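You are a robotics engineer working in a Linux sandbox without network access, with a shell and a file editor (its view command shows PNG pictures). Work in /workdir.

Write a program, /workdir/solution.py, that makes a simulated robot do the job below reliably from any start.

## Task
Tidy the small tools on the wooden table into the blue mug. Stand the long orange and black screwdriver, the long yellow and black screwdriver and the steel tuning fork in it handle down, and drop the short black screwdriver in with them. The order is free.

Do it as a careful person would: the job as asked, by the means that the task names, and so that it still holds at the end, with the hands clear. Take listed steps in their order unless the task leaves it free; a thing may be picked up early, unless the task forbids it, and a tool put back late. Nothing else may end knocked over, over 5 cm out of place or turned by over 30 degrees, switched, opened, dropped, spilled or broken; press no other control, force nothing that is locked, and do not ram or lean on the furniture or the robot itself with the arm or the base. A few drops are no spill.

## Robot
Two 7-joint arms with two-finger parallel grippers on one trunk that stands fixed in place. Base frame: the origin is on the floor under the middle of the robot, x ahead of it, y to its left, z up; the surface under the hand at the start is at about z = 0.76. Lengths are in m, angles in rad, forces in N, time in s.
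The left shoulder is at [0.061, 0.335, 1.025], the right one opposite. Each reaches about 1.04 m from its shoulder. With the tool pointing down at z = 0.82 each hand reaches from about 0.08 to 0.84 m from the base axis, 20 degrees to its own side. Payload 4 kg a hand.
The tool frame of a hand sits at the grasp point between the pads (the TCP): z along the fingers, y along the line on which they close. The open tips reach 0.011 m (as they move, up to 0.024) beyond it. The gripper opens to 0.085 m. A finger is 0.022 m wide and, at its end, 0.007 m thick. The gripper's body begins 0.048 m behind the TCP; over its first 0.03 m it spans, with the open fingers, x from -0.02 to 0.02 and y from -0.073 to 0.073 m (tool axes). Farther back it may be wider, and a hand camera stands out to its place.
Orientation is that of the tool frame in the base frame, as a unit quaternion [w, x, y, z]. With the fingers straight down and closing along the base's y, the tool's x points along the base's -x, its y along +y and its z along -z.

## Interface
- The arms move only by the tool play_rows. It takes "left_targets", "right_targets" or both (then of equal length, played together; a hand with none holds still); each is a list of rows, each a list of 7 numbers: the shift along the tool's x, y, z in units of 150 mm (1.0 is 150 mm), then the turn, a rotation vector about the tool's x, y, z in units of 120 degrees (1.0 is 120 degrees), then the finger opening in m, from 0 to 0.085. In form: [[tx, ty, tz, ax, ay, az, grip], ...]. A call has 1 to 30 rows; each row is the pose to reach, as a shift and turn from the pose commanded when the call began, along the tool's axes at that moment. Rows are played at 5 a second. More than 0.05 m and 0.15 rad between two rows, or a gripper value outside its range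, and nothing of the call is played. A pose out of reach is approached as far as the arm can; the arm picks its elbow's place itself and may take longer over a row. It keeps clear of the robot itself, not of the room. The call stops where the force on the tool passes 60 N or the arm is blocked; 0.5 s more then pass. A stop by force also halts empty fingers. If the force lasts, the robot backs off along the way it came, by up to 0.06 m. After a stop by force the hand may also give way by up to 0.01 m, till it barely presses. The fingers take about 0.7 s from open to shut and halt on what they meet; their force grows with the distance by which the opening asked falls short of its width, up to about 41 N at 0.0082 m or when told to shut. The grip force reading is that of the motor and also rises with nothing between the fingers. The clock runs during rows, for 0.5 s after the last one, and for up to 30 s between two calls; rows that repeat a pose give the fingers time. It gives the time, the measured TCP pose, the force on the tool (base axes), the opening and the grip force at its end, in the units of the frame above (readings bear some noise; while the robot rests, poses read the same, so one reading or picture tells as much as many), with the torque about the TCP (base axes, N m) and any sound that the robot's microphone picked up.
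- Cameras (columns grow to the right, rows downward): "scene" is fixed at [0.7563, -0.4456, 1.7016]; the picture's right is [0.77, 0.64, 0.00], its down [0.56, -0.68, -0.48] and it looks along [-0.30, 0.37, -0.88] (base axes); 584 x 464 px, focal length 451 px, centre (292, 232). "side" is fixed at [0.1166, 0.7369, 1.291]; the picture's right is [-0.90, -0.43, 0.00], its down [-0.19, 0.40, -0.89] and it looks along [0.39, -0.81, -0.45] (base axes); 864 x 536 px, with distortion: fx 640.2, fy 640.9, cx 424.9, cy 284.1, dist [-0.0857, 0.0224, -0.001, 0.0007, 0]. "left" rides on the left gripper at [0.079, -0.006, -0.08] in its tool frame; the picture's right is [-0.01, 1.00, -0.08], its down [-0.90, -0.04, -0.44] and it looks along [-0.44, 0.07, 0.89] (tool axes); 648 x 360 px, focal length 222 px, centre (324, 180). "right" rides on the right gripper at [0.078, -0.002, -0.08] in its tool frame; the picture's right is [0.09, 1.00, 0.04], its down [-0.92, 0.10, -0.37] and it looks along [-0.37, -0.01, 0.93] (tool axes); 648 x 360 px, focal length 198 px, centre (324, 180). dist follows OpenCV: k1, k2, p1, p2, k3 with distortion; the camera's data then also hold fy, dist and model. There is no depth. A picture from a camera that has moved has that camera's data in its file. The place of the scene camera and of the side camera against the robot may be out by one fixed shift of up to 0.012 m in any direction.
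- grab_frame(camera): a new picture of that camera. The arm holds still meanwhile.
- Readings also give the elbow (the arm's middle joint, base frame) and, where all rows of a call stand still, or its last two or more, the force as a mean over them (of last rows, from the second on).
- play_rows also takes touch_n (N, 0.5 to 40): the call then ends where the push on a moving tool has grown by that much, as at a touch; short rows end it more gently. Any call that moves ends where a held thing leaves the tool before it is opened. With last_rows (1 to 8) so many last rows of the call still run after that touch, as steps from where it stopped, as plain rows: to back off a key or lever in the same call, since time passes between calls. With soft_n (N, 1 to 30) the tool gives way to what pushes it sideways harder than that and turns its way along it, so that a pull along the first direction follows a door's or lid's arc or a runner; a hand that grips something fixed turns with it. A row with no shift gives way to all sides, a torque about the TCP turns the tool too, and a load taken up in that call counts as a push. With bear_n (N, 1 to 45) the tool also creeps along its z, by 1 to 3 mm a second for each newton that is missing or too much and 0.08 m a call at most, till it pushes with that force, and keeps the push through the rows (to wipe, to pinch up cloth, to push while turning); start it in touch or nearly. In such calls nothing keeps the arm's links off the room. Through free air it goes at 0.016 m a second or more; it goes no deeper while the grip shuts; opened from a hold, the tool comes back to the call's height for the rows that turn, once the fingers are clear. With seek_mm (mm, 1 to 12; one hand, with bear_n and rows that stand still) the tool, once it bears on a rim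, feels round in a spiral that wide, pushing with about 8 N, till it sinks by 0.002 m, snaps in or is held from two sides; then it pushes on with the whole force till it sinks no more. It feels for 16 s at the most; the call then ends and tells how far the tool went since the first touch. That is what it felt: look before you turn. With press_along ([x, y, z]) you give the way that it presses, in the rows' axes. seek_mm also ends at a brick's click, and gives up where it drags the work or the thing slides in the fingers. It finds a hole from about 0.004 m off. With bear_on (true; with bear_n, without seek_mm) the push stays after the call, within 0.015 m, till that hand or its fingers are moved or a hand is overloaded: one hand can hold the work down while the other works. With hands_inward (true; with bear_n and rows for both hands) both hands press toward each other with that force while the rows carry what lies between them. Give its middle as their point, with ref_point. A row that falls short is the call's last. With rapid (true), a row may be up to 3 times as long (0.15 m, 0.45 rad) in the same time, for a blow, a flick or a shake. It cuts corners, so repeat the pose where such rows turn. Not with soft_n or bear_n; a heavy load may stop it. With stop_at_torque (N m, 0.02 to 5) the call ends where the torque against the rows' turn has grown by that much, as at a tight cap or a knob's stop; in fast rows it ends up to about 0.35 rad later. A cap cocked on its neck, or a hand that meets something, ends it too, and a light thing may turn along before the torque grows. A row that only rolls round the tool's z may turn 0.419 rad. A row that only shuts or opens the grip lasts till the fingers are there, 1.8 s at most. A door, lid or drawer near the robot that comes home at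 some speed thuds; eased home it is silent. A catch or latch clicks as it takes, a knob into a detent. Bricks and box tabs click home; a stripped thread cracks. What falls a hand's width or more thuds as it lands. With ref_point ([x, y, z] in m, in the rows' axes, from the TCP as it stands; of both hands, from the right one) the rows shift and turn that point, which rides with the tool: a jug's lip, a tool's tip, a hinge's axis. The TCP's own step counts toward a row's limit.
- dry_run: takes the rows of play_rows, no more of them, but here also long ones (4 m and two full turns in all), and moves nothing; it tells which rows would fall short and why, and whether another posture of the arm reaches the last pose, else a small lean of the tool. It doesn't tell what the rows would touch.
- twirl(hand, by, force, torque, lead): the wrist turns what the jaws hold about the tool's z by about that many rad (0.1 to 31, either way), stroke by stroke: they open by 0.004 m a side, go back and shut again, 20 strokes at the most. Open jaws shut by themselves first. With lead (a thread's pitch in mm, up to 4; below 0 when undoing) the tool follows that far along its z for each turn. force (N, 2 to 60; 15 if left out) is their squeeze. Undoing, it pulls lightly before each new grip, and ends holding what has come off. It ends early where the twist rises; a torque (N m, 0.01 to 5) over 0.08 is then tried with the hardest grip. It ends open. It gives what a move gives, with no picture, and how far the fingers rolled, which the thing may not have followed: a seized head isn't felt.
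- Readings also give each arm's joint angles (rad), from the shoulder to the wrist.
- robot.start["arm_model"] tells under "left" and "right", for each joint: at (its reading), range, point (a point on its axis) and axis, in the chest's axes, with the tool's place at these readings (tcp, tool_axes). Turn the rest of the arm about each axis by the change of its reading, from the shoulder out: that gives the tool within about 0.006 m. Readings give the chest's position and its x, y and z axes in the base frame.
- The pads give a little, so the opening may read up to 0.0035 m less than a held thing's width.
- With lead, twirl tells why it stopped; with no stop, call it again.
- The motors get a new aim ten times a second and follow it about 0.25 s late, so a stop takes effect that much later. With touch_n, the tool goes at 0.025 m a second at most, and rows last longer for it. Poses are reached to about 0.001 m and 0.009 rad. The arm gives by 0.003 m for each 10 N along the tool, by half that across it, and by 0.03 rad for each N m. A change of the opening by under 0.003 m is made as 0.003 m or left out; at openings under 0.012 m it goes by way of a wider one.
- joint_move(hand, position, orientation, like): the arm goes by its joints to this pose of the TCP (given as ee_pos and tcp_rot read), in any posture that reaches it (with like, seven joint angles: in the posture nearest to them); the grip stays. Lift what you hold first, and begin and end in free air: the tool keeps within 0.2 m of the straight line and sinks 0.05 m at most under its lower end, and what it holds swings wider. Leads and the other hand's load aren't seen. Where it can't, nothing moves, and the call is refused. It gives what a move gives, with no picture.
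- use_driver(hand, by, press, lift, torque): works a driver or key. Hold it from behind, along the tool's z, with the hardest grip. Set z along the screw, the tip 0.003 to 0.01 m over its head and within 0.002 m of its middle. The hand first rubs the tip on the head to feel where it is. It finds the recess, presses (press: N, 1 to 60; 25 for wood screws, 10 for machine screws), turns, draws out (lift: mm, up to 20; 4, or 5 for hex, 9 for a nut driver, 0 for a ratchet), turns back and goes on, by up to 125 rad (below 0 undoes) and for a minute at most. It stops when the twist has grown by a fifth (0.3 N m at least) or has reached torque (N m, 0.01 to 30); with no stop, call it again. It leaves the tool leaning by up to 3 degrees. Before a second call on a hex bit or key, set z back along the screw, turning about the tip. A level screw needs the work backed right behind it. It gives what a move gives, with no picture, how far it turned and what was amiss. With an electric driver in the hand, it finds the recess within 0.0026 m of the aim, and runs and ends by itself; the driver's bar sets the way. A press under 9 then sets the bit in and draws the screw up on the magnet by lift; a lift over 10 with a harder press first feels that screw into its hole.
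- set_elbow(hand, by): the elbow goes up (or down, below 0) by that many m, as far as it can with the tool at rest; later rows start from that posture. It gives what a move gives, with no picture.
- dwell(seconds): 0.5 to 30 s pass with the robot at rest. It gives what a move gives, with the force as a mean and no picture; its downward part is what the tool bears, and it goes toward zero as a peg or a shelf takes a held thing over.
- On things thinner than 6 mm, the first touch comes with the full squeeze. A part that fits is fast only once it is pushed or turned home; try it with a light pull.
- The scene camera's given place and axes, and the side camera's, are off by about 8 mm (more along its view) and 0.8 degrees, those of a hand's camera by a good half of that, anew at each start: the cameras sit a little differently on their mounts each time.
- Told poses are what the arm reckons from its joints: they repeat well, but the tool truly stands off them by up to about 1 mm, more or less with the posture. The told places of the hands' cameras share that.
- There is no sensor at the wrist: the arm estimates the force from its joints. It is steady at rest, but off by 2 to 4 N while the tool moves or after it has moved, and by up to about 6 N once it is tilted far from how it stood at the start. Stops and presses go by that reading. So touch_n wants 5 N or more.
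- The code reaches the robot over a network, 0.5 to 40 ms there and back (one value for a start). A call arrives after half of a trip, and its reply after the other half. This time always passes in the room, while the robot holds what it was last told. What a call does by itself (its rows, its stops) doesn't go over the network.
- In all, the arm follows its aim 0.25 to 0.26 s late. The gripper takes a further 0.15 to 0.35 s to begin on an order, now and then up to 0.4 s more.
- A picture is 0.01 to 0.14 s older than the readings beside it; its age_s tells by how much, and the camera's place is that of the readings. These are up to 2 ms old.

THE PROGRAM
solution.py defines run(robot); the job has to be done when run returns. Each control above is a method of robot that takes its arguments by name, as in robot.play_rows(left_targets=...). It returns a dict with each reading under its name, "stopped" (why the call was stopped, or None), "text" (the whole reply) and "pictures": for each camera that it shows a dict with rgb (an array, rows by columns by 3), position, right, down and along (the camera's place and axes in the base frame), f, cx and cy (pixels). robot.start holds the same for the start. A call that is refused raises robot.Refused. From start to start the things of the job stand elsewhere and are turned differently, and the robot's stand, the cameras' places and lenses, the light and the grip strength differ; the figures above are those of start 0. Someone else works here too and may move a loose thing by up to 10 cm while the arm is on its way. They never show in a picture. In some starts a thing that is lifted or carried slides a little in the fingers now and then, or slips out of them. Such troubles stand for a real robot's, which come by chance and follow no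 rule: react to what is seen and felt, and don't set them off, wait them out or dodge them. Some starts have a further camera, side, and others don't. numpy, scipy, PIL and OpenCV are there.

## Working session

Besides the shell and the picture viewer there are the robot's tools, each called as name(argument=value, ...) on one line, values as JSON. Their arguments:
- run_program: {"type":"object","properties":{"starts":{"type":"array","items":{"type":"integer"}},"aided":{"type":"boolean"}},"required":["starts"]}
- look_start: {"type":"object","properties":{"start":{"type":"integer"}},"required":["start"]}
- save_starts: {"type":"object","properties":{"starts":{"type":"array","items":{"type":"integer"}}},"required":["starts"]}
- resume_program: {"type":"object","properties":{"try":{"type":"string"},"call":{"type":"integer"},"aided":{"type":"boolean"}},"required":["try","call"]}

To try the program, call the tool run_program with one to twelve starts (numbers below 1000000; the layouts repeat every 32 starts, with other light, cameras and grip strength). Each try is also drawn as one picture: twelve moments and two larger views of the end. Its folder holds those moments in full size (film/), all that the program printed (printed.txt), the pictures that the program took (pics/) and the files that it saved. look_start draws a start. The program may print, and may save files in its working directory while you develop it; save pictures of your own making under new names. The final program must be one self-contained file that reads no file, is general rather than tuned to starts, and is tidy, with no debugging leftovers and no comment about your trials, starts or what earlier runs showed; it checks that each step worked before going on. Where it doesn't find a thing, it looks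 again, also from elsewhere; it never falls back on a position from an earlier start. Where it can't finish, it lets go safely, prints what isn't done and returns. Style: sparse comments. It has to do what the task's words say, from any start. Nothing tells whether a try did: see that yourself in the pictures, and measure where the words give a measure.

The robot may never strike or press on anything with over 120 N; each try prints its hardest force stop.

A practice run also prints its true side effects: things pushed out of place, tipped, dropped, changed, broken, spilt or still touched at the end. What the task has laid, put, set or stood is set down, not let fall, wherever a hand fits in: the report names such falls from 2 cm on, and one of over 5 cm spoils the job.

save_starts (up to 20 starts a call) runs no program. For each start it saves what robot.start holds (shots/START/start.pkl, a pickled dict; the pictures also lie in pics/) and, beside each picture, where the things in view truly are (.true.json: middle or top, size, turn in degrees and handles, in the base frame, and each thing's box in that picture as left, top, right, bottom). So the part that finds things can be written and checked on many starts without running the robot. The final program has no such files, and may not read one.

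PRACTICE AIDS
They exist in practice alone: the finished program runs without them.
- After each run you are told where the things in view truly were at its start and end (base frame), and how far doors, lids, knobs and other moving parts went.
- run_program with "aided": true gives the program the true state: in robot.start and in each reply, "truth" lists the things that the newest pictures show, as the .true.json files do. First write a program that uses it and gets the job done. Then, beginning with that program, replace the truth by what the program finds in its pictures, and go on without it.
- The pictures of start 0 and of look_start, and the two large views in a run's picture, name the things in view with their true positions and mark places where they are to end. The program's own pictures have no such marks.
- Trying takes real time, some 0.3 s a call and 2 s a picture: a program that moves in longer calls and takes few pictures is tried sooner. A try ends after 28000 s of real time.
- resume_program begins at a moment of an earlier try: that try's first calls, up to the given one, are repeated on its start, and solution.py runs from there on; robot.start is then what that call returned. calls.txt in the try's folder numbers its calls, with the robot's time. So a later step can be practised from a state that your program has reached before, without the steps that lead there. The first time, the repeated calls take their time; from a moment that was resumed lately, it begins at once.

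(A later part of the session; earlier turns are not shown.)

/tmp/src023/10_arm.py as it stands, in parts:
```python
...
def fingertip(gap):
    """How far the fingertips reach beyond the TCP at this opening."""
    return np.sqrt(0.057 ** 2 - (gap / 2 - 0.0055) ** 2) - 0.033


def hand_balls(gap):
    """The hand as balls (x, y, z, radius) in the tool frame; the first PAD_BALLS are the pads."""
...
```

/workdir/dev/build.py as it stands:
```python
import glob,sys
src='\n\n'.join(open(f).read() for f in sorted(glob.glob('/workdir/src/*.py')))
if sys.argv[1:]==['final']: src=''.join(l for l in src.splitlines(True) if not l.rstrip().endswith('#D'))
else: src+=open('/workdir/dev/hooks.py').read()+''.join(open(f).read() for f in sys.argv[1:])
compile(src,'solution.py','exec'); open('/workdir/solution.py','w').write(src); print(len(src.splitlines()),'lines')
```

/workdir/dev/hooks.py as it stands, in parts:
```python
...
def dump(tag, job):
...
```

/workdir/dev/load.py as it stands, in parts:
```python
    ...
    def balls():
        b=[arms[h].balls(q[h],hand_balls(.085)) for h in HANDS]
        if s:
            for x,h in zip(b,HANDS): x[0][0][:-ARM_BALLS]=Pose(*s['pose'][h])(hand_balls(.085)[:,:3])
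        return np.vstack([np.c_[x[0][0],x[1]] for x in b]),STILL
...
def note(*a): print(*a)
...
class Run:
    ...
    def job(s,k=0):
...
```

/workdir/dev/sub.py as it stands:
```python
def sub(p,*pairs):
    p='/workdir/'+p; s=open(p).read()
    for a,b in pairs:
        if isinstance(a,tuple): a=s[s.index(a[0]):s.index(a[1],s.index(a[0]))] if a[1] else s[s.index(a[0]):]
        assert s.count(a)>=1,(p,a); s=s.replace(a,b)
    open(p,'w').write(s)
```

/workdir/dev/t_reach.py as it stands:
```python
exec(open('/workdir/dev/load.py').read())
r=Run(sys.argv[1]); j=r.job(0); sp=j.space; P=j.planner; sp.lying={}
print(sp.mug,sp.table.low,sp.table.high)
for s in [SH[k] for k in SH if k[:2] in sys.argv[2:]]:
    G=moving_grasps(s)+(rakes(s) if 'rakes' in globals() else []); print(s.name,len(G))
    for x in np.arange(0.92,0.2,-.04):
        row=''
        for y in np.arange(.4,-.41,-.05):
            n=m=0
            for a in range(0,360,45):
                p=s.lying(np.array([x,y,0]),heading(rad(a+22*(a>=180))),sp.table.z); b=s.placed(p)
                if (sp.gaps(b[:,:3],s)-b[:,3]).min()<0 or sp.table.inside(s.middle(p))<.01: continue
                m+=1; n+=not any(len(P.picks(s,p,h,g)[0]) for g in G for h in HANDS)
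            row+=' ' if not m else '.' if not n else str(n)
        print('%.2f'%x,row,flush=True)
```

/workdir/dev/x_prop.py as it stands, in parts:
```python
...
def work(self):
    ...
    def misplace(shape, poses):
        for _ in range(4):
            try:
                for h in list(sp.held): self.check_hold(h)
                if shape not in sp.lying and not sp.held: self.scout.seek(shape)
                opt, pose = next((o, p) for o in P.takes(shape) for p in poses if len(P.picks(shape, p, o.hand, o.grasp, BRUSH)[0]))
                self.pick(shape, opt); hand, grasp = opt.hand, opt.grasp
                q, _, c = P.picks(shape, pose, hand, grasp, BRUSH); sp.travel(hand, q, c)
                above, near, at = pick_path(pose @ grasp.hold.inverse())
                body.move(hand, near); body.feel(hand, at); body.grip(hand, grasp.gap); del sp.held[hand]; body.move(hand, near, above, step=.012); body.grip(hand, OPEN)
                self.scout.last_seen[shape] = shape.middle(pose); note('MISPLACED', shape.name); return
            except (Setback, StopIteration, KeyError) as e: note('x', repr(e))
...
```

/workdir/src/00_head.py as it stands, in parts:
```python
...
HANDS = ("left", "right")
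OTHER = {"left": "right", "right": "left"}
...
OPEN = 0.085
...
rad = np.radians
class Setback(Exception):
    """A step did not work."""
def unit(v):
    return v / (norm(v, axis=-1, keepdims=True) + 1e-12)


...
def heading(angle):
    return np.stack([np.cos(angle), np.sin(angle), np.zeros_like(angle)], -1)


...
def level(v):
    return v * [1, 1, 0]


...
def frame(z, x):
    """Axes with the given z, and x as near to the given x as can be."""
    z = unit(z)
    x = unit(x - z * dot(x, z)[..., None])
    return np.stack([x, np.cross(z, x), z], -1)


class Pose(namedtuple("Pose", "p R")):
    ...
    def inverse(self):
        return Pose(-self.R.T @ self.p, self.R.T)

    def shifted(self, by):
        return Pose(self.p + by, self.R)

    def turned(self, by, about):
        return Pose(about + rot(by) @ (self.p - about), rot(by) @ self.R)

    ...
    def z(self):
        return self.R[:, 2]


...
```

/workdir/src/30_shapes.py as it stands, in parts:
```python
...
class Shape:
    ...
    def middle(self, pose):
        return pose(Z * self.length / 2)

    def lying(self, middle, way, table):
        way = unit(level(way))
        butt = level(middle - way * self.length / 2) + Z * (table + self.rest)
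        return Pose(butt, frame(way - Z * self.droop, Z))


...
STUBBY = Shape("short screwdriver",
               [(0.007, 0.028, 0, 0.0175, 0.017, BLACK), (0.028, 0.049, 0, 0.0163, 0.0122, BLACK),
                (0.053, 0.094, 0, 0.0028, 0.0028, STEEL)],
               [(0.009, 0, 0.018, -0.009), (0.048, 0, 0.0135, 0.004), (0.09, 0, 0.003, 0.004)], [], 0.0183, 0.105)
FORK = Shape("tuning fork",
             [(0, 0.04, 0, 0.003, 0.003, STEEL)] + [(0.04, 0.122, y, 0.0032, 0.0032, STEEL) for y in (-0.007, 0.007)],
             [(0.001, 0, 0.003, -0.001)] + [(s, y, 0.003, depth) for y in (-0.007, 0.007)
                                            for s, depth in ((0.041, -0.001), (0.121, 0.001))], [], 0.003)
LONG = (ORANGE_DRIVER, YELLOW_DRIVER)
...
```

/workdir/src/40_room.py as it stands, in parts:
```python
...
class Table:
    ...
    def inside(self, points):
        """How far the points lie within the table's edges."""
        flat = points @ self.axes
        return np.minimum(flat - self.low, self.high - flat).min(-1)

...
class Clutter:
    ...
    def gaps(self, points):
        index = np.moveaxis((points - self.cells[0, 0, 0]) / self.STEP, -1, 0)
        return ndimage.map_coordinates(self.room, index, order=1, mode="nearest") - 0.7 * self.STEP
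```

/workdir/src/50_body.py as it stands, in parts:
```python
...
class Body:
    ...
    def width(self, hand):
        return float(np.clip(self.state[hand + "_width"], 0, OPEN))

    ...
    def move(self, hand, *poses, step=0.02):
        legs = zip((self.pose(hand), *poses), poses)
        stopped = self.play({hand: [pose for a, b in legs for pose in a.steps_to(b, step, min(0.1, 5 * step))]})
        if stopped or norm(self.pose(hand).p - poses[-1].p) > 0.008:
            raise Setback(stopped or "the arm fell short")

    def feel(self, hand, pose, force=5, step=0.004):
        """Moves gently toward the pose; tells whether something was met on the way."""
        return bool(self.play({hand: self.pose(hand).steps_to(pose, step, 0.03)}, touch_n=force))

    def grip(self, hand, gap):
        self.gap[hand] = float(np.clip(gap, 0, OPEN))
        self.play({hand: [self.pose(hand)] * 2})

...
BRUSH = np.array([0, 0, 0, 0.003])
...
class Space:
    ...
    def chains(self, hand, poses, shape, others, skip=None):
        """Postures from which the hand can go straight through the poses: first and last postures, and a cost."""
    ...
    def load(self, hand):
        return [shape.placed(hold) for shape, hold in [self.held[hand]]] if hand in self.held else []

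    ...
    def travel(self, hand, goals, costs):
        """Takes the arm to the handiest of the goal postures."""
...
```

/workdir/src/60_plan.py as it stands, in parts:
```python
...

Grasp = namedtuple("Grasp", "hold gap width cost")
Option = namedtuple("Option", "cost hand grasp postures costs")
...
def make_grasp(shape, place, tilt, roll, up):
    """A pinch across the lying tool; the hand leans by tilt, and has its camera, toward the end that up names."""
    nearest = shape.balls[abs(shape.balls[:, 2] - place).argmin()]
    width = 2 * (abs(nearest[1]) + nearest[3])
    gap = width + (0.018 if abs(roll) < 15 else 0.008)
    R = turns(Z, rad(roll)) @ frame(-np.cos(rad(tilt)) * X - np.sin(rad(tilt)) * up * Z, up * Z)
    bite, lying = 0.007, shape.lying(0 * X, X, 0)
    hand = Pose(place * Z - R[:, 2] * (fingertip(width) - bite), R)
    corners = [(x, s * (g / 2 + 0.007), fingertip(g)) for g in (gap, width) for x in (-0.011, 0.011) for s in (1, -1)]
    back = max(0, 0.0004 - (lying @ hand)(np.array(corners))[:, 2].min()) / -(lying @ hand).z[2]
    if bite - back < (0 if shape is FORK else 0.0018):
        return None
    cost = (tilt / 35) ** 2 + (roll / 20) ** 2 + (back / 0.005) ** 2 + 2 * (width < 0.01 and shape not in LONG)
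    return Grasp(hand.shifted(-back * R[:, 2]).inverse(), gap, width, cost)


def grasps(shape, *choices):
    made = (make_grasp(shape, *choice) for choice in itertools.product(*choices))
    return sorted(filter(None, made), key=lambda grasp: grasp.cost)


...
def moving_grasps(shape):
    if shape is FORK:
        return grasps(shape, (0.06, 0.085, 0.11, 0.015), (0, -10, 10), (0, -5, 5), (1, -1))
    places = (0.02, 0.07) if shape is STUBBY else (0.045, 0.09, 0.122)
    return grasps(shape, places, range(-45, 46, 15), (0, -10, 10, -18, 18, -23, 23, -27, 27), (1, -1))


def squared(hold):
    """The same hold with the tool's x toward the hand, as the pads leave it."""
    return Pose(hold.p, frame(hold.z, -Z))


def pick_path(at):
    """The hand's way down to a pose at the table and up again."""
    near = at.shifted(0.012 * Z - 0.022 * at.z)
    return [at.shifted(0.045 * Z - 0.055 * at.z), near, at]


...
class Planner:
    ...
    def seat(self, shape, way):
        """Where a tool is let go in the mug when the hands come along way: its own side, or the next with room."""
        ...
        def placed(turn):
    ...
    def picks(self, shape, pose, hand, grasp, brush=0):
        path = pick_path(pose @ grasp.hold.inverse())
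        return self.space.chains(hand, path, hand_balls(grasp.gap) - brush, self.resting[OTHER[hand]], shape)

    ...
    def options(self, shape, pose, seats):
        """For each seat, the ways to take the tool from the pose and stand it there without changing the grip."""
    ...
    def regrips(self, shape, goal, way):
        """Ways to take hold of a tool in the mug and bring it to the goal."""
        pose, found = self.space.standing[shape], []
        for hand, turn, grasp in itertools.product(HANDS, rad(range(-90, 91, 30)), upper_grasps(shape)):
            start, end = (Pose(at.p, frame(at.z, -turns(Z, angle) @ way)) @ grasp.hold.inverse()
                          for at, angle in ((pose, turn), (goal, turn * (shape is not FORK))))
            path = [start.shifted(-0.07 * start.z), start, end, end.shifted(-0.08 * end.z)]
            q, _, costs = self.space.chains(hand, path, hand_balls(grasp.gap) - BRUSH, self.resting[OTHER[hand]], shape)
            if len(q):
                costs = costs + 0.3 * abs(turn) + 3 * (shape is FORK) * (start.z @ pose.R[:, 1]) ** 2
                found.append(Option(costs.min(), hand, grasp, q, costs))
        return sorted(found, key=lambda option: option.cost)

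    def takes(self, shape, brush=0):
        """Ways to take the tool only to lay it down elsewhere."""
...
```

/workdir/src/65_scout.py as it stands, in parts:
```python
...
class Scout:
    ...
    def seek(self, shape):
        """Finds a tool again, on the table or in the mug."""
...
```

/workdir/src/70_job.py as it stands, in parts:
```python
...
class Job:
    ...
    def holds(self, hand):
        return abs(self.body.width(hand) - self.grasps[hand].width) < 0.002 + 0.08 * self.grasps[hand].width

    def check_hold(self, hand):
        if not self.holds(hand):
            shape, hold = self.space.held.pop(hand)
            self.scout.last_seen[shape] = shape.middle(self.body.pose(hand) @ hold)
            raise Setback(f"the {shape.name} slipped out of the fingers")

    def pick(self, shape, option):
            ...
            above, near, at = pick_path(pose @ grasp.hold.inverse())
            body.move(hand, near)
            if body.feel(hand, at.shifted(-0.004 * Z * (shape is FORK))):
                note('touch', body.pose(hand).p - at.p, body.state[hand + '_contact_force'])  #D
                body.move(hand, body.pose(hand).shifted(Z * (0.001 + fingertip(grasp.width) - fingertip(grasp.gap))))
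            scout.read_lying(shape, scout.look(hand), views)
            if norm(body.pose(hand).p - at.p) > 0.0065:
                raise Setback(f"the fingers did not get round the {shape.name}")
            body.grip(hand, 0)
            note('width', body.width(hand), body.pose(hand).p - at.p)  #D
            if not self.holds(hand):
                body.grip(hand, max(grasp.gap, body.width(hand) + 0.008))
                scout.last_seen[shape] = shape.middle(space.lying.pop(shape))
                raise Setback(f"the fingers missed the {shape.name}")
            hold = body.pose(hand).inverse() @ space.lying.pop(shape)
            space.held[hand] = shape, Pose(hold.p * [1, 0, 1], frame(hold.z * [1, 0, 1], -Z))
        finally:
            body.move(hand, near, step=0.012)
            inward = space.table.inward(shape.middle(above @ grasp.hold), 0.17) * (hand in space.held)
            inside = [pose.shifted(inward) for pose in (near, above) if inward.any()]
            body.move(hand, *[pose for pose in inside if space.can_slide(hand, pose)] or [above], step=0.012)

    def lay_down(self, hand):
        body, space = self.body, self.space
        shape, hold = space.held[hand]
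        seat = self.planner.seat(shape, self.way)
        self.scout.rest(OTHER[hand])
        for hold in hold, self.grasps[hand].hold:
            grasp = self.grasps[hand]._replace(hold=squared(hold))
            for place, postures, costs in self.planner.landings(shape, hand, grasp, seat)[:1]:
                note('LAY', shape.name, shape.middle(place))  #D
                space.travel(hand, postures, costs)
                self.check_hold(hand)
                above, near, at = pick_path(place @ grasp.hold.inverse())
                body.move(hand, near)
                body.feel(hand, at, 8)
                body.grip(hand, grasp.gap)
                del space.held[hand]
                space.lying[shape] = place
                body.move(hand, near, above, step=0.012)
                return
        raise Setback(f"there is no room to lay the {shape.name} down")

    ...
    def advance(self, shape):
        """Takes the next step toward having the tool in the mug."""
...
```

```bash
cd /workdir && cat > /tmp/e.py <<'EOF'
exec(open('/workdir/dev/sub.py').read())
sub('src/60_plan.py',('"hold gap width cost")','"hold gap width cost pull", defaults=[0])'),
("(0.06, 0.085, 0.11, 0.015), (0, -10, 10), (0, -5, 5), (1, -1))","(0.06, 0.085, 0.11, 0.015), (0, -10, 10, -22, 22, -35, 35), [0], (1, -1))"),
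('''def squared(hold):''','''def rakes():
    """Both fingertips on the table beside the fork, with the hand leaning over it, to draw it that way."""
    for lean, side, camera, pull in itertools.product(rad([15, 25, 35, 45]), (1, -1), (1, -1), (0.1, 0.05)):
        R = frame(side * np.sin(lean) * Y - np.cos(lean) * X, camera * Y)
        corner = R @ [-0.011 * side * camera, 0, fingertip(0.03)]
        hand = Pose([0.0005 - FORK.rest, 0.024 * side, 0.07] - corner, R)
        yield Grasp(hand.inverse(), 0.03, 0.03, 2 + lean - 10 * pull, pull)


def squared(hold):'''),
('''        return sorted(found, key=lambda option: option.cost)

    def landings(''','''        return sorted(found + (self.pulls() if shape is FORK else []), key=lambda option: option.cost)

    def pulls(self):
        """Ways to draw the fork nearer; it is too flat for the pinch of a hand that leans across it."""
        space, pose, found = self.space, self.space.lying[FORK], []
        for hand, rake in itertools.product(HANDS, rakes()):
            at = pose @ rake.hold.inverse()
            pull = -rake.pull * unit(level(at.z))
            swept = pose(FORK.balls[:, :3]) + np.linspace(0.3 * pull, pull, 5)[:, None] + 0.01 * Z
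            if unit(pull) @ X < -0.6 and min(space.gaps(swept, FORK).min(), space.table.inside(swept).min()) > 0.015:
                path = pick_path(at) + pick_path(at.shifted(pull))[::-1]
                q, _, costs = space.chains(hand, path, hand_balls(rake.gap), self.resting[OTHER[hand]], FORK)
                found += [Option(rake.cost + costs.min(), hand, rake, q, costs)] if len(q) else []
        return found

    def landings('''))
sub('src/70_job.py',(("            body.grip(hand, 0)\n            note('width', body.width(hand), body.pose(hand).p - at.p)  #D\n            if not self.holds","        finally:"),
'''            if grasp.pull:
                scout.last_seen[shape] = shape.middle(space.lying.pop(shape)) - grasp.pull * unit(level(at.z))
                body.feel(hand, body.pose(hand).shifted(-grasp.pull * unit(level(at.z))), 8)
                above, near, _ = pick_path(body.pose(hand))
            else:
                self.pinch(shape, hand)
'''),
('''    def lay_down(self, hand):''','''    def pinch(self, shape, hand):
        body, pose = self.body, self.space.lying.pop(shape)
        self.scout.last_seen[shape] = shape.middle(pose)
        body.grip(hand, 0)
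        note('width', body.width(hand))  #D
        if not self.holds(hand):
            body.grip(hand, max(self.grasps[hand].gap, body.width(hand) + 0.008))
            raise Setback(f"the fingers missed the {shape.name}")
        hold = body.pose(hand).inverse() @ pose
        self.space.held[hand] = shape, Pose(hold.p * [1, 0, 1], frame(hold.z * [1, 0, 1], -Z))

    def lay_down(self, hand):'''))
sub('dev/t_reach.py',("+(rakes(s) if 'rakes' in globals() else [])",""),("for g in G for h in HANDS)","for g in G for h in HANDS) and not (s is FORK and (sp.lying.update({s:p}) or P.pulls()))"))
EOF
python3 /tmp/e.py; timeout 560 python3 dev/t_reach.py 024_start32 tu > /tmp/a.txt & timeout 560 python3 dev/t_reach.py 027_start30 tu > /tmp/b.txt; wait; paste /tmp/a.txt /tmp/b.txt
cat > /tmp/t.py <<'EOF'
exec(open('/workdir/dev/load.py').read())
r=Run('027_start30'); j=r.job(0); sp=j.space; P=j.planner
for x,y,a in (.77,-.075,117),(.73,-.08,80),(.8,-.04,90),(.82,-.04,10):
    pose=FORK.lying(np.array([x,y,0]),heading(rad(a)),sp.table.z); sp.lying[FORK]=pose
    t=time.time(); o=P.takes(FORK); print(x,y,a,time.time()-t,len(o),[(round(k.cost,2),k.hand,k.grasp.pull,k.grasp.hold.inverse().z.round(2)) for k in o[:3]])
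EOF
python3 /tmp/t.py
```

```text
[0.563 0.094 0.759] [ 0.332 -0.37 ] [0.968 1.181]	[0.779 0.089 0.763] [ 0.278 -0.329] [0.912 1.317]
tuning fork 24	tuning fork 24
0.92   274323312123222	0.92                  
0.88   364443334441147	0.88   43333322221111 
0.84   441.12321....24	0.84  3415445731...13 
0.80   53...........12	0.80  43.31  3.....11 
0.76   4..............	0.76  41..2  ..11.... 
0.72  42............. 	0.72  3.....1....11.. 
0.68 231..........    	0.68 11.........    . 
0.64   2....1.....    	0.64 1..........    . 
0.60   2..1 1.....    	0.60 1..........    . 
0.56   1..1  ....1    	0.56 ...........    . 
0.52  31... .....1    	0.52  ..........      
0.48 2............    	0.48  2.........      
0.44 1............    	0.44  3.............  
0.40 ................ 	0.40 1..............  
0.36   .............. 	0.36 ...............  
0.32                  	0.32 ...............  
0.28                  	0.28            ....  
0.24                  	0.24                  
0.77 -0.075 117 0.4783902168273926 8 [(2.02, 'right', 0.05, array([-0.97,  0.26,  0.  ])), (2.02, 'right', 0.05, array([-0.91,  0.42,  0.  ])), (2.05, 'right', 0.05, array([-0.91,  0.42,  0.  ]))]
0.73 -0.08 80 0.28227686882019043 10 [(1.85, 'right', 0, array([-0.98,  0.  ,  0.17])), (1.85, 'right', 0, array([-0.98,  0.  ,  0.17])), (1.9, 'right', 0, array([-0.98,  0.  ,  0.17]))]
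0.8 -0.04 90 1.2383177280426025 22 [(1.74, 'right', 0.1, array([-0.91,  0.42,  0.  ])), (1.75, 'right', 0.1, array([-0.91,  0.42,  0.  ])), (1.8, 'right', 0.1, array([-0.82,  0.57,  0.  ]))]
0.82 -0.04 10 0.07340741157531738 2 [(4.03, 'right', 0, array([-0.98,  0.  ,  0.17])), (4.04, 'right', 0, array([-0.98,  0.  ,  0.17]))]
```

```bash
cd /workdir && cat > /tmp/e.py <<'EOF'
exec(open('/workdir/dev/sub.py').read())
sub('src/60_plan.py',("if bite - back < (0 if shape is FORK else 0.0018):","if shape is not FORK and bite - back < 0.0018:"))
EOF
python3 /tmp/e.py; timeout 560 python3 dev/t_reach.py 024_start32 tu > /tmp/a.txt & timeout 560 python3 dev/t_reach.py 027_start30 tu > /tmp/b.txt; wait; paste /tmp/a.txt /tmp/b.txt | head -16
```

```text
[0.563 0.094 0.759] [ 0.332 -0.37 ] [0.968 1.181]	[0.779 0.089 0.763] [ 0.278 -0.329] [0.912 1.317]
tuning fork 56	tuning fork 56
0.92   262111112123222	0.92                  
0.88   33...........23	0.88   42333312221111 
0.84   43...........12	0.84  34.22434.....11 
0.80   42...........11	0.80  32.2.  1.....11 
0.76   4..............	0.76  31..1  ........ 
0.72  42............. 	0.72  2..........11.. 
0.68 111..........    	0.68 .1.........    . 
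0.64   1..........    	0.64 ...........    . 
0.60   1... ......    	0.60 ...........    . 
0.56   ....  ....1    	0.56 ...........    . 
0.52  1.... .....1    	0.52  ..........      
0.48 1............    	0.48  ..........      
0.44 .............    	0.44  1.............  
0.40 ................ 	0.40 ...............  
```

```bash
cd /workdir && cat > dev/x_far.py <<'EOF'

_work = Job.work
def work(self):
    sp, P, body = self.space, self.planner, self.body
    def misplace(shape, poses):
        for _ in range(4):
            try:
                for h in list(sp.held): self.check_hold(h)
                if shape not in sp.lying and not sp.held: self.scout.seek(shape)
                opt, pose = next((o, p) for p in poses for o in [o for o in P.takes(shape) if not o.grasp.pull][:10] if len(P.picks(shape, p, o.hand, o.grasp, BRUSH)[0]))
                self.pick(shape, opt); hand, grasp = opt.hand, opt.grasp
                q, _, c = P.picks(shape, pose, hand, grasp, BRUSH); sp.travel(hand, q, c)
                above, near, at = pick_path(pose @ grasp.hold.inverse())
                body.move(hand, near); body.feel(hand, at); body.grip(hand, grasp.gap); del sp.held[hand]; body.move(hand, near, above, step=.012); body.grip(hand, OPEN)
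                self.scout.last_seen[shape] = shape.middle(pose); note('MISPLACED', shape.name, shape.middle(pose), pose.z); return
            except (Setback, StopIteration, KeyError) as e: note('x', repr(e))
    for x, a in (.80, 90), (.83, 40), (.84, 180), (.83, -70):
        poses = []
        for y in -.05, .05, -.12, .12, .2:
            p = FORK.lying(np.array([x, y, 0]), heading(rad(a)), sp.table.z)
            if sp.gaps(p(FORK.balls[:, :3]) + .01 * Z, FORK).min() > .03:
                p = p.turned(-Y * .45, FORK.middle(p)); poses.append(p.shifted(Z * (sp.table.z + .018 - FORK.placed(p)[:, 2].min())))
        if not poses: continue
        misplace(FORK, poses)
        for _ in range(10):
            if FORK in sp.standing or FORK in sp.lying and P.options(FORK, sp.lying[FORK], [P.seat(FORK, self.way)])[0]: note('RECOVERED'); break
            try: self.advance(FORK)
            except self.troubles as why: note('SETBACK', why); dump('setback', self)
    self.steps.update({s: 99 for s in (*LONG, STUBBY)}); _work(self)
Job.work = work
EOF
python3 dev/build.py dev/x_far.py
```

```text
1901 lines
```

run_program(starts=[32,23,26], aided=true)

```text
start 32: the program ran to its end; ended at 588 s after 357 calls; force stops 0; side effects: none; picture: runs/028_start32/film.png
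truly, at the start (base frame, m): cross screwdriver middle [0.442, 0.273, 0.775], turned -16.0 degrees; mug middle [0.579, 0.101, 0.807], turned 21.0 degrees; flat screwdriver middle [0.775, -0.258, 0.775], turned 106.0 degrees; tuning fork middle [0.343, -0.082, 0.763], turned -85.0 degrees; stubby screwdriver middle [0.502, -0.011, 0.776], turned -169.0 degrees; kitchen scale tare button middle [0.46, -0.355, 0.779], slid to -0.0 (shut 0.0, open 0.002); kitchen scale middle [0.551, -0.308, 0.769], turned -95.0 degrees
truly, at the end (base frame, m): cross screwdriver middle [0.442, 0.273, 0.775], turned -16.0 degrees; mug middle [0.579, 0.101, 0.807], turned 21.0 degrees; flat screwdriver middle [0.775, -0.258, 0.775], turned 106.0 degrees; tuning fork middle [0.568, 0.12, 0.827], turned 75.0 degrees; stubby screwdriver middle [0.502, -0.011, 0.776], turned -169.0 degrees; kitchen scale tare button middle [0.46, -0.355, 0.779], slid to -0.0 (shut 0.0, open 0.002); trumpet middle [0.537, 0.589, 0.818], turned -85.0 degrees
truly, parts that move: kitchen scale tare button slides from 0 (shut) to 2 (open) mm: -0 at the start, -0 to -0 on the way, -0 at the end; trumpet third valve slides from 0 (shut) to 15 (open) mm: -0 at the start, -0 to -0 on the way, -0 at the end
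Not done: the orange screwdriver is not down in the mug (it sits too high).
Not done: the yellow screwdriver is not down in the mug (it sits too high).
Not done: the short screwdriver is not down in the mug (it sits too high).

start 23: the program ran to its end; ended at 443 s after 239 calls; force stops 0; side effects: none; picture: runs/028_start23/film.png
truly, at the start (base frame, m): cross screwdriver middle [0.45, 0.162, 0.767], turned -130.0 degrees; mug middle [0.564, -0.015, 0.799], turned 84.0 degrees; flat screwdriver middle [0.801, -0.175, 0.767], turned -6.0 degrees; tuning fork middle [0.593, 0.236, 0.754], turned -53.0 degrees; stubby screwdriver middle [0.391, -0.193, 0.768], turned 66.0 degrees; trumpet middle [0.525, 0.562, 0.809], turned -104.0 degrees; kitchen scale tare button middle [0.554, -0.353, 0.77], slid to -0.0 (shut 0.0, open 0.002); trumpet third valve middle [0.577, 0.544, 0.775], slid to -0.0 (shut 0.0, open 0.015)
truly, at the end (base frame, m): cross screwdriver middle [0.45, 0.162, 0.767], turned -130.0 degrees; mug middle [0.564, -0.015, 0.799], turned 84.0 degrees; flat screwdriver middle [0.801, -0.175, 0.767], turned -6.0 degrees; tuning fork middle [0.587, -0.025, 0.819], turned 16.0 degrees; stubby screwdriver middle [0.391, -0.193, 0.768], turned 66.0 degrees; trumpet middle [0.525, 0.562, 0.809], turned -104.0 degrees
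truly, parts that move: kitchen scale tare button slides from 0 (shut) to 2 (open) mm: -0 at the start, -0 to -0 on the way, -0 at the end; trumpet third valve slides from 0 (shut) to 15 (open) mm: -0 at the start, -0 to -0 on the way, -0 at the end; trumpet second valve slides from 0 (shut) to 15 (open) mm: -0 at the start, -0 to -0 on the way, -0 at the end; trumpet first valve slides from 0 (shut) to 15 (open) mm: -0 at the start, -0 to -0 on the way, -0 at the end; trumpet case lid turns from 0 (shut) to 92 (open) degrees: -0 at the start, -0 to -0 on the way, -0 at the end
Not done: the orange screwdriver is not down in the mug (it sits too high).
Not done: the yellow screwdriver is not down in the mug (it sits too high).
Not done: the short screwdriver is not down in the mug (it sits too high).

start 26: the program ran to its end; ended at 146 s after 65 calls; force stops 0; side effects: none; picture: runs/028_start26/film.png
truly, at the start (base frame, m): cross screwdriver middle [0.239, 0.216, 0.776], turned -122.0 degrees; mug middle [0.622, 0.097, 0.808], turned -138.0 degrees; flat screwdriver middle [0.777, -0.115, 0.776], turned -56.0 degrees; tuning fork middle [0.433, 0.14, 0.764], turned 132.0 degrees; stubby screwdriver middle [0.271, 0.01, 0.777], turned 167.0 degrees; trumpet middle [0.408, 0.478, 0.819], turned -83.0 degrees; trumpet third valve middle [0.463, 0.48, 0.784], slid to -0.0 (shut 0.0, open 0.015); trumpet second valve middle [0.46, 0.505, 0.784], slid to -0.0 (shut 0.0, open 0.015); trumpet first valve middle [0.457, 0.53, 0.784], slid to -0.0 (shut 0.0, open 0.015); trumpet case lid middle [0.671, 0.617, 0.899], turned to -0.0 degrees (shut 0.0, open 92.0); trumpet case middle [0.655, 0.617, 0.813], turned -89.0 degrees
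truly, at the end (base frame, m): cross screwdriver middle [0.239, 0.216, 0.776], turned -122.0 degrees; mug middle [0.622, 0.097, 0.808], turned -138.0 degrees; flat screwdriver middle [0.777, -0.115, 0.776], turned -56.0 degrees; tuning fork middle [0.66, 0.117, 0.829], turned 15.0 degrees; stubby screwdriver middle [0.271, 0.01, 0.777], turned 167.0 degrees; trumpet middle [0.408, 0.478, 0.819], turned -83.0 degrees; kitchen scale tare button middle [0.388, -0.351, 0.78], slid to -0.0 (shut 0.0, open 0.002); trumpet third valve middle [0.463, 0.48, 0.784], slid to -0.0 (shut 0.0, open 0.015); trumpet second valve middle [0.46, 0.505, 0.784], slid to -0.0 (shut 0.0, open 0.015); kitchen scale middle [0.473, -0.295, 0.77], turned -89.0 degrees; trumpet first valve middle [0.457, 0.53, 0.784], slid to -0.0 (shut 0.0, open 0.015)
truly, parts that move: trumpet third valve slides from 0 (shut) to 15 (open) mm: -0 at the start, -0 to -0 on the way, -0 at the end; trumpet second valve slides from 0 (shut) to 15 (open) mm: -0 at the start, -0 to -0 on the way, -0 at the end; trumpet first valve slides from 0 (shut) to 15 (open) mm: -0 at the start, -0 to -0 on the way, -0 at the end; trumpet case lid turns from 0 (shut) to 92 (open) degrees: -0 at the start, -0 to -0 on the way, -0 at the end; kitchen scale tare button slides from 0 (shut) to 2 (open) mm: -0 at the start, -0 to -0 on the way, -0 at the end
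Not done: the orange screwdriver is not down in the mug (it sits too high).
Not done: the yellow screwdriver is not down in the mug (it sits too high).
Not done: the short screwdriver is not down in the mug (it sits too high).
```

```bash
cd /workdir && for s in 32 23; do echo == $s; grep -E 'PICK|MISPL|RECOV|SETB|LAY|search|^\[[0-9 s]*\] x|STOPP' runs/028_start$s/log.txt | cut -c1-125; done
```

```text
== 32
[16 14s] PICK tuning fork left 0.77 [-1.  0.  0.]
[40 89s] MISPLACED tuning fork [ 0.8    -0.05    0.7801] [0. 1. 0.]
[43 89s] #4 search tuning q 0.79 seen 1.14 d [0 0 0] [0 0 0] ERR [ 0.7  0.5 -0.8]
[43 89s] PICK tuning fork right 1.7 [-0.9063  0.4226  0.    ]
[63 119s] #8 search tuning q 0.83 seen 1.12 d [0 0 0] [0 0 0] ERR [ 0.4  1.3 -0.7]
[63 119s] PICK tuning fork right 1.38 [-0.9659  0.2588  0.    ]
[79 142s] #12 search tuning q 0.80 seen 1.22 d [0 0 0] [0 0 0] ERR [ 3.7 -0.4 -1.1]
[79 142s] RECOVERED
[79 142s] PICK tuning fork right 0.8 [-1.  0.  0.]
[100 178s] MISPLACED tuning fork [ 0.83   -0.05    0.7962] [0.6898 0.6428 0.3332]
[103 178s] #16 search tuning q 0.69 seen 1.02 d [0 0 0] [0 0 0] ERR [ 4.1 -1.7 -1.6]
[103 178s] PICK tuning fork left 2.14 [-0.7071  0.7071  0.    ]
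[116 206s] SETBACK the tuning fork is not where it was
[119 206s] #19 search tuning q 0.70 seen 0.73 d [0 0 0] [0 0 0] ERR [ 4.5 -1.6 -1.8]
[119 206s] PICK tuning fork left 1.88 [-0.8192  0.5736  0.    ]
[137 239s] #23 search tuning q 0.64 seen 1.24 d [0 0 0] [0 0 0] ERR [-0.7  2.7 -2.2]
[137 239s] PICK tuning fork left 1.93 [-0.9848  0.      0.1736]
[151 258s] LAY tuning fork [ 0.66  -0.06   0.762]
[157 270s] SETBACK the tuning fork had to be laid down again
[157 270s] RECOVERED
[157 270s] PICK tuning fork right 0.85 [-1.  0.  0.]
[180 309s] STOPPED play_rows stopped in row 4 (right hand): the held thing left the tool; the comma [(0.0853, 0.1, [0.2998, 0
[180 309s] x Setback('stopped in row 4 (right hand): the held thing left the tool; the commanded pose is now the measured one
[180 309s] x Setback('the tuning fork slipped out of the fingers')
[183 309s] #30 search tuning q 0.70 seen 1.26 d [0 0 0] [0 0 0] ERR [ 1.6 -0.4 -1. ]
[183 309s] PICK tuning fork right 3.59 [-0.9272  0.     -0.3746]
[204 349s] MISPLACED tuning fork [ 0.84   -0.05    0.8021] [-0.9004  0.     -0.435 ]
[207 349s] #34 search tuning q 0.81 seen 1.01 d [0 0 0] [0 0 0] ERR [ 0.5  0.9 -0.6]
[207 349s] PICK tuning fork right 3.51 [-0.9272  0.     -0.3746]
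[221 369s] LAY tuning fork [ 0.74  -0.06   0.762]
[227 381s] SETBACK the tuning fork had to be laid down again
[227 381s] RECOVERED
[227 381s] PICK tuning fork right 0.96 [-1.  0.  0.]
[248 414s] MISPLACED tuning fork [ 0.83   -0.05    0.7856] [ 0.308  -0.9397  0.1488]
[251 414s] #41 search tuning q 0.80 seen 1.25 d [0 0 0] [0 0 0] ERR [ 0.4 -0.5 -0.8]
[251 414s] PICK tuning fork right 2.21 [-0.9063 -0.4226 -0.    ]
[267 434s] #45 search tuning q 0.80 seen 1.23 d [0 0 0] [0 0 0] ERR [ 2.9 -0.6 -1.2]
[267 434s] PICK tuning fork left 5.69 [-0.9272  0.      0.3746]
[286 464s] LAY tuning fork [ 0.7   -0.02   0.762]
[292 476s] SETBACK the tuning fork had to be laid down again
[292 476s] RECOVERED
[292 476s] PICK tuning fork right 2.3 [-1.  0.  0.]
[310 500s] STOPPED play_rows stopped in row 4 (right hand): the held thing left the tool; the comma [(0.0853, 0.1, [0.3002, 0
[310 500s] SETBACK stopped in row 4 (right hand): the held thing left the tool; the commanded pose is now the measured one
[310 500s] SETBACK the tuning fork slipped out of the fingers
[313 500s] #52 search tuning q 0.85 seen 0.78 d [0 0 0] [0 0 0] ERR [ 0.  -7.9 -1. ]
[313 500s] PICK tuning fork right 2.27 [-1.  0.  0.]
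== 23
[16 14s] PICK tuning fork left 0.77 [-1.  0.  0.]
[40 89s] MISPLACED tuning fork [ 0.8    -0.05    0.7735] [0. 1. 0.]
[43 89s] #4 search tuning q 0.70 seen 1.21 d [0 0 0] [0 0 0] ERR [-1.5 -1.9  1.6]
[43 89s] PICK tuning fork right 1.74 [-0.9063  0.4226  0.    ]
[63 120s] #8 search tuning q 0.81 seen 1.13 d [0 0 0] [0 0 0] ERR [ 3.3 -1.5  1.5]
[63 120s] RECOVERED
[63 120s] PICK tuning fork right 1.85 [-0.9848  0.      0.1736]
[85 156s] MISPLACED tuning fork [ 0.83   -0.05    0.7897] [0.6898 0.6428 0.3332]
[88 156s] #12 search tuning q 0.76 seen 1.05 d [0 0 0] [0 0 0] ERR [-0.7 -0.2  1.8]
[88 156s] PICK tuning fork left 2.05 [-0.8192  0.5736  0.    ]
[108 193s] #16 search tuning q 0.79 seen 1.09 d [0 0 0] [0 0 0] ERR [ 3.4 -3.3  1.2]
[108 193s] PICK tuning fork left 1.64 [-0.9063  0.4226  0.    ]
[123 215s] #20 search tuning q 0.79 seen 1.16 d [0 0 0] [0 0 0] ERR [ 4.6 -3.6  1.2]
[123 215s] RECOVERED
[123 215s] x StopIteration()
[123 215s] x StopIteration()
[123 215s] x StopIteration()
[123 215s] x StopIteration()
[123 215s] RECOVERED
[123 215s] PICK tuning fork left 0.99 [-1.  0.  0.]
[147 271s] MISPLACED tuning fork [ 0.83   -0.05    0.7791] [ 0.308  -0.9397  0.1488]
[150 271s] #24 search tuning q 0.71 seen 1.18 d [0 0 0] [0 0 0] ERR [-2.  -1.9  1.7]
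[150 271s] PICK tuning fork right 1.8 [-0.8192 -0.5736 -0.    ]
[170 303s] #28 search tuning q 0.86 seen 0.91 d [0 0 0] [0 0 0] ERR [-1.3 -1.9  1.8]
[170 303s] PICK tuning fork left 3.71 [-0.9272  0.      0.3746]
[188 339s] LAY tuning fork [0.7    0.1    0.7555]
[194 352s] SETBACK the tuning fork had to be laid down again
[194 352s] RECOVERED
[194 352s] PICK tuning fork left 2.47 [-1.  0.  0.]
```

```bash
cd /workdir && grep -E '^\[(17[0-9]|180|30[0-9]|310) ' runs/028_start32/log.txt | cut -c1-230; cat dev/sum.py; grep -h 'STOPPED' runs/02[345]_*/log.txt | grep 'left the tool' | awk '{print $4}' | sort | uniq -c
```

```text
[171 293s] touch [ 0.0001 -0.0004 -0.0001] [-0.4, 1.0, -0.2]
[173 293s] #29 lying tuning q 0.69 seen 1.00 d [ 0 -1  0] [0 0 0] ERR [ 4.6 -0.9 -1.9]
[174 295s] width 0.0199
[176 298s]   route 4 [[66, -6, 10], [71, -6, 12], [77, -5, 13], [82, -5, 14]]
[180 309s] STOPPED play_rows stopped in row 4 (right hand): the held thing left the tool; the comma [(0.0853, 0.1, [0.2998, 0.3698, 1.1549]), (0.0, 27.7, [0.8229, -0.0509, 0.8537])]
[180 309s] x Setback('stopped in row 4 (right hand): the held thing left the tool; the commanded pose is now the measured one')
[180 309s] x Setback('the tuning fork slipped out of the fingers')
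[302 491s] #49 lying tuning q 0.89 seen 1.07 d [0 0 0] [0 0 0] ERR [ 0.5 -0.3 -1. ]
[304 492s] #50 lying tuning q 0.86 seen 1.00 d [ 0  0 -1] [0 0 0] ERR [ 0.4  0.8 -1.1]
[307 496s] #51 lying tuning q 0.77 seen 1.00 d [0 0 0] [0 0 0] ERR [ 0.7 -0.5 -1.1]
[308 498s] width 0.0199
[310 500s] STOPPED play_rows stopped in row 4 (right hand): the held thing left the tool; the comma [(0.0853, 0.1, [0.3002, 0.3695, 1.155]), (0.0, 30.9, [0.7008, -0.0694, 0.858])]
[310 500s] SETBACK stopped in row 4 (right hand): the held thing left the tool; the commanded pose is now the measured one
[310 500s] SETBACK the tuning fork slipped out of the fingers
import sys,glob,re
for d in sorted(glob.glob(f'/workdir/runs/{sys.argv[1]}_start*'),key=lambda d:int(d.split('start')[1])):
    L=open(d+'/log.txt').read().splitlines(); ev=[]; n=0
    for l in L:
        m=re.match(r'\[(\d+) \S+ +(.*)',l)
        if not m: continue
        c,t=m.groups()
        if t.startswith('down'): n+=1; last=t; continue
        if n: 
            z=float(re.findall(r'[-\d.]+',last)[2])
            if n>1 or z>.005: ev.append(f'down x{n} {z*1000:.0f}')
            n=0
        t=t.replace(' screwdriver','').replace('tuning ','').replace('the ','')
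        if t.startswith('SETBACK') and 'left tool' not in t: ev.append(f'!{c} '+t[8:48])
        elif re.match('LAY|MISPL|x |STRAI|NO LOOK|REFUSED|Traceback|DETOUR \\w+ True|DRAG|NUDGE',t): ev.append(f'{c} '+' '.join(t.split()[:2]))
    tr=[l for l in L if 'TRUE' in l]
    print(d.split('/')[-1],L[-1].split(']')[0]+']','; '.join(ev),open(d+'/printed.txt').read()[-200:].strip())
    if tr: print('     ',re.sub(r' +',' ',re.sub(r'(cros|flat|stub) \[.*?\]',r'\1',tr[-1].split('TRUE')[1])))
      4 joint_move
     21 play_rows
```

```bash
cd /workdir && python3 dev/build.py
```

```text
1871 lines
```

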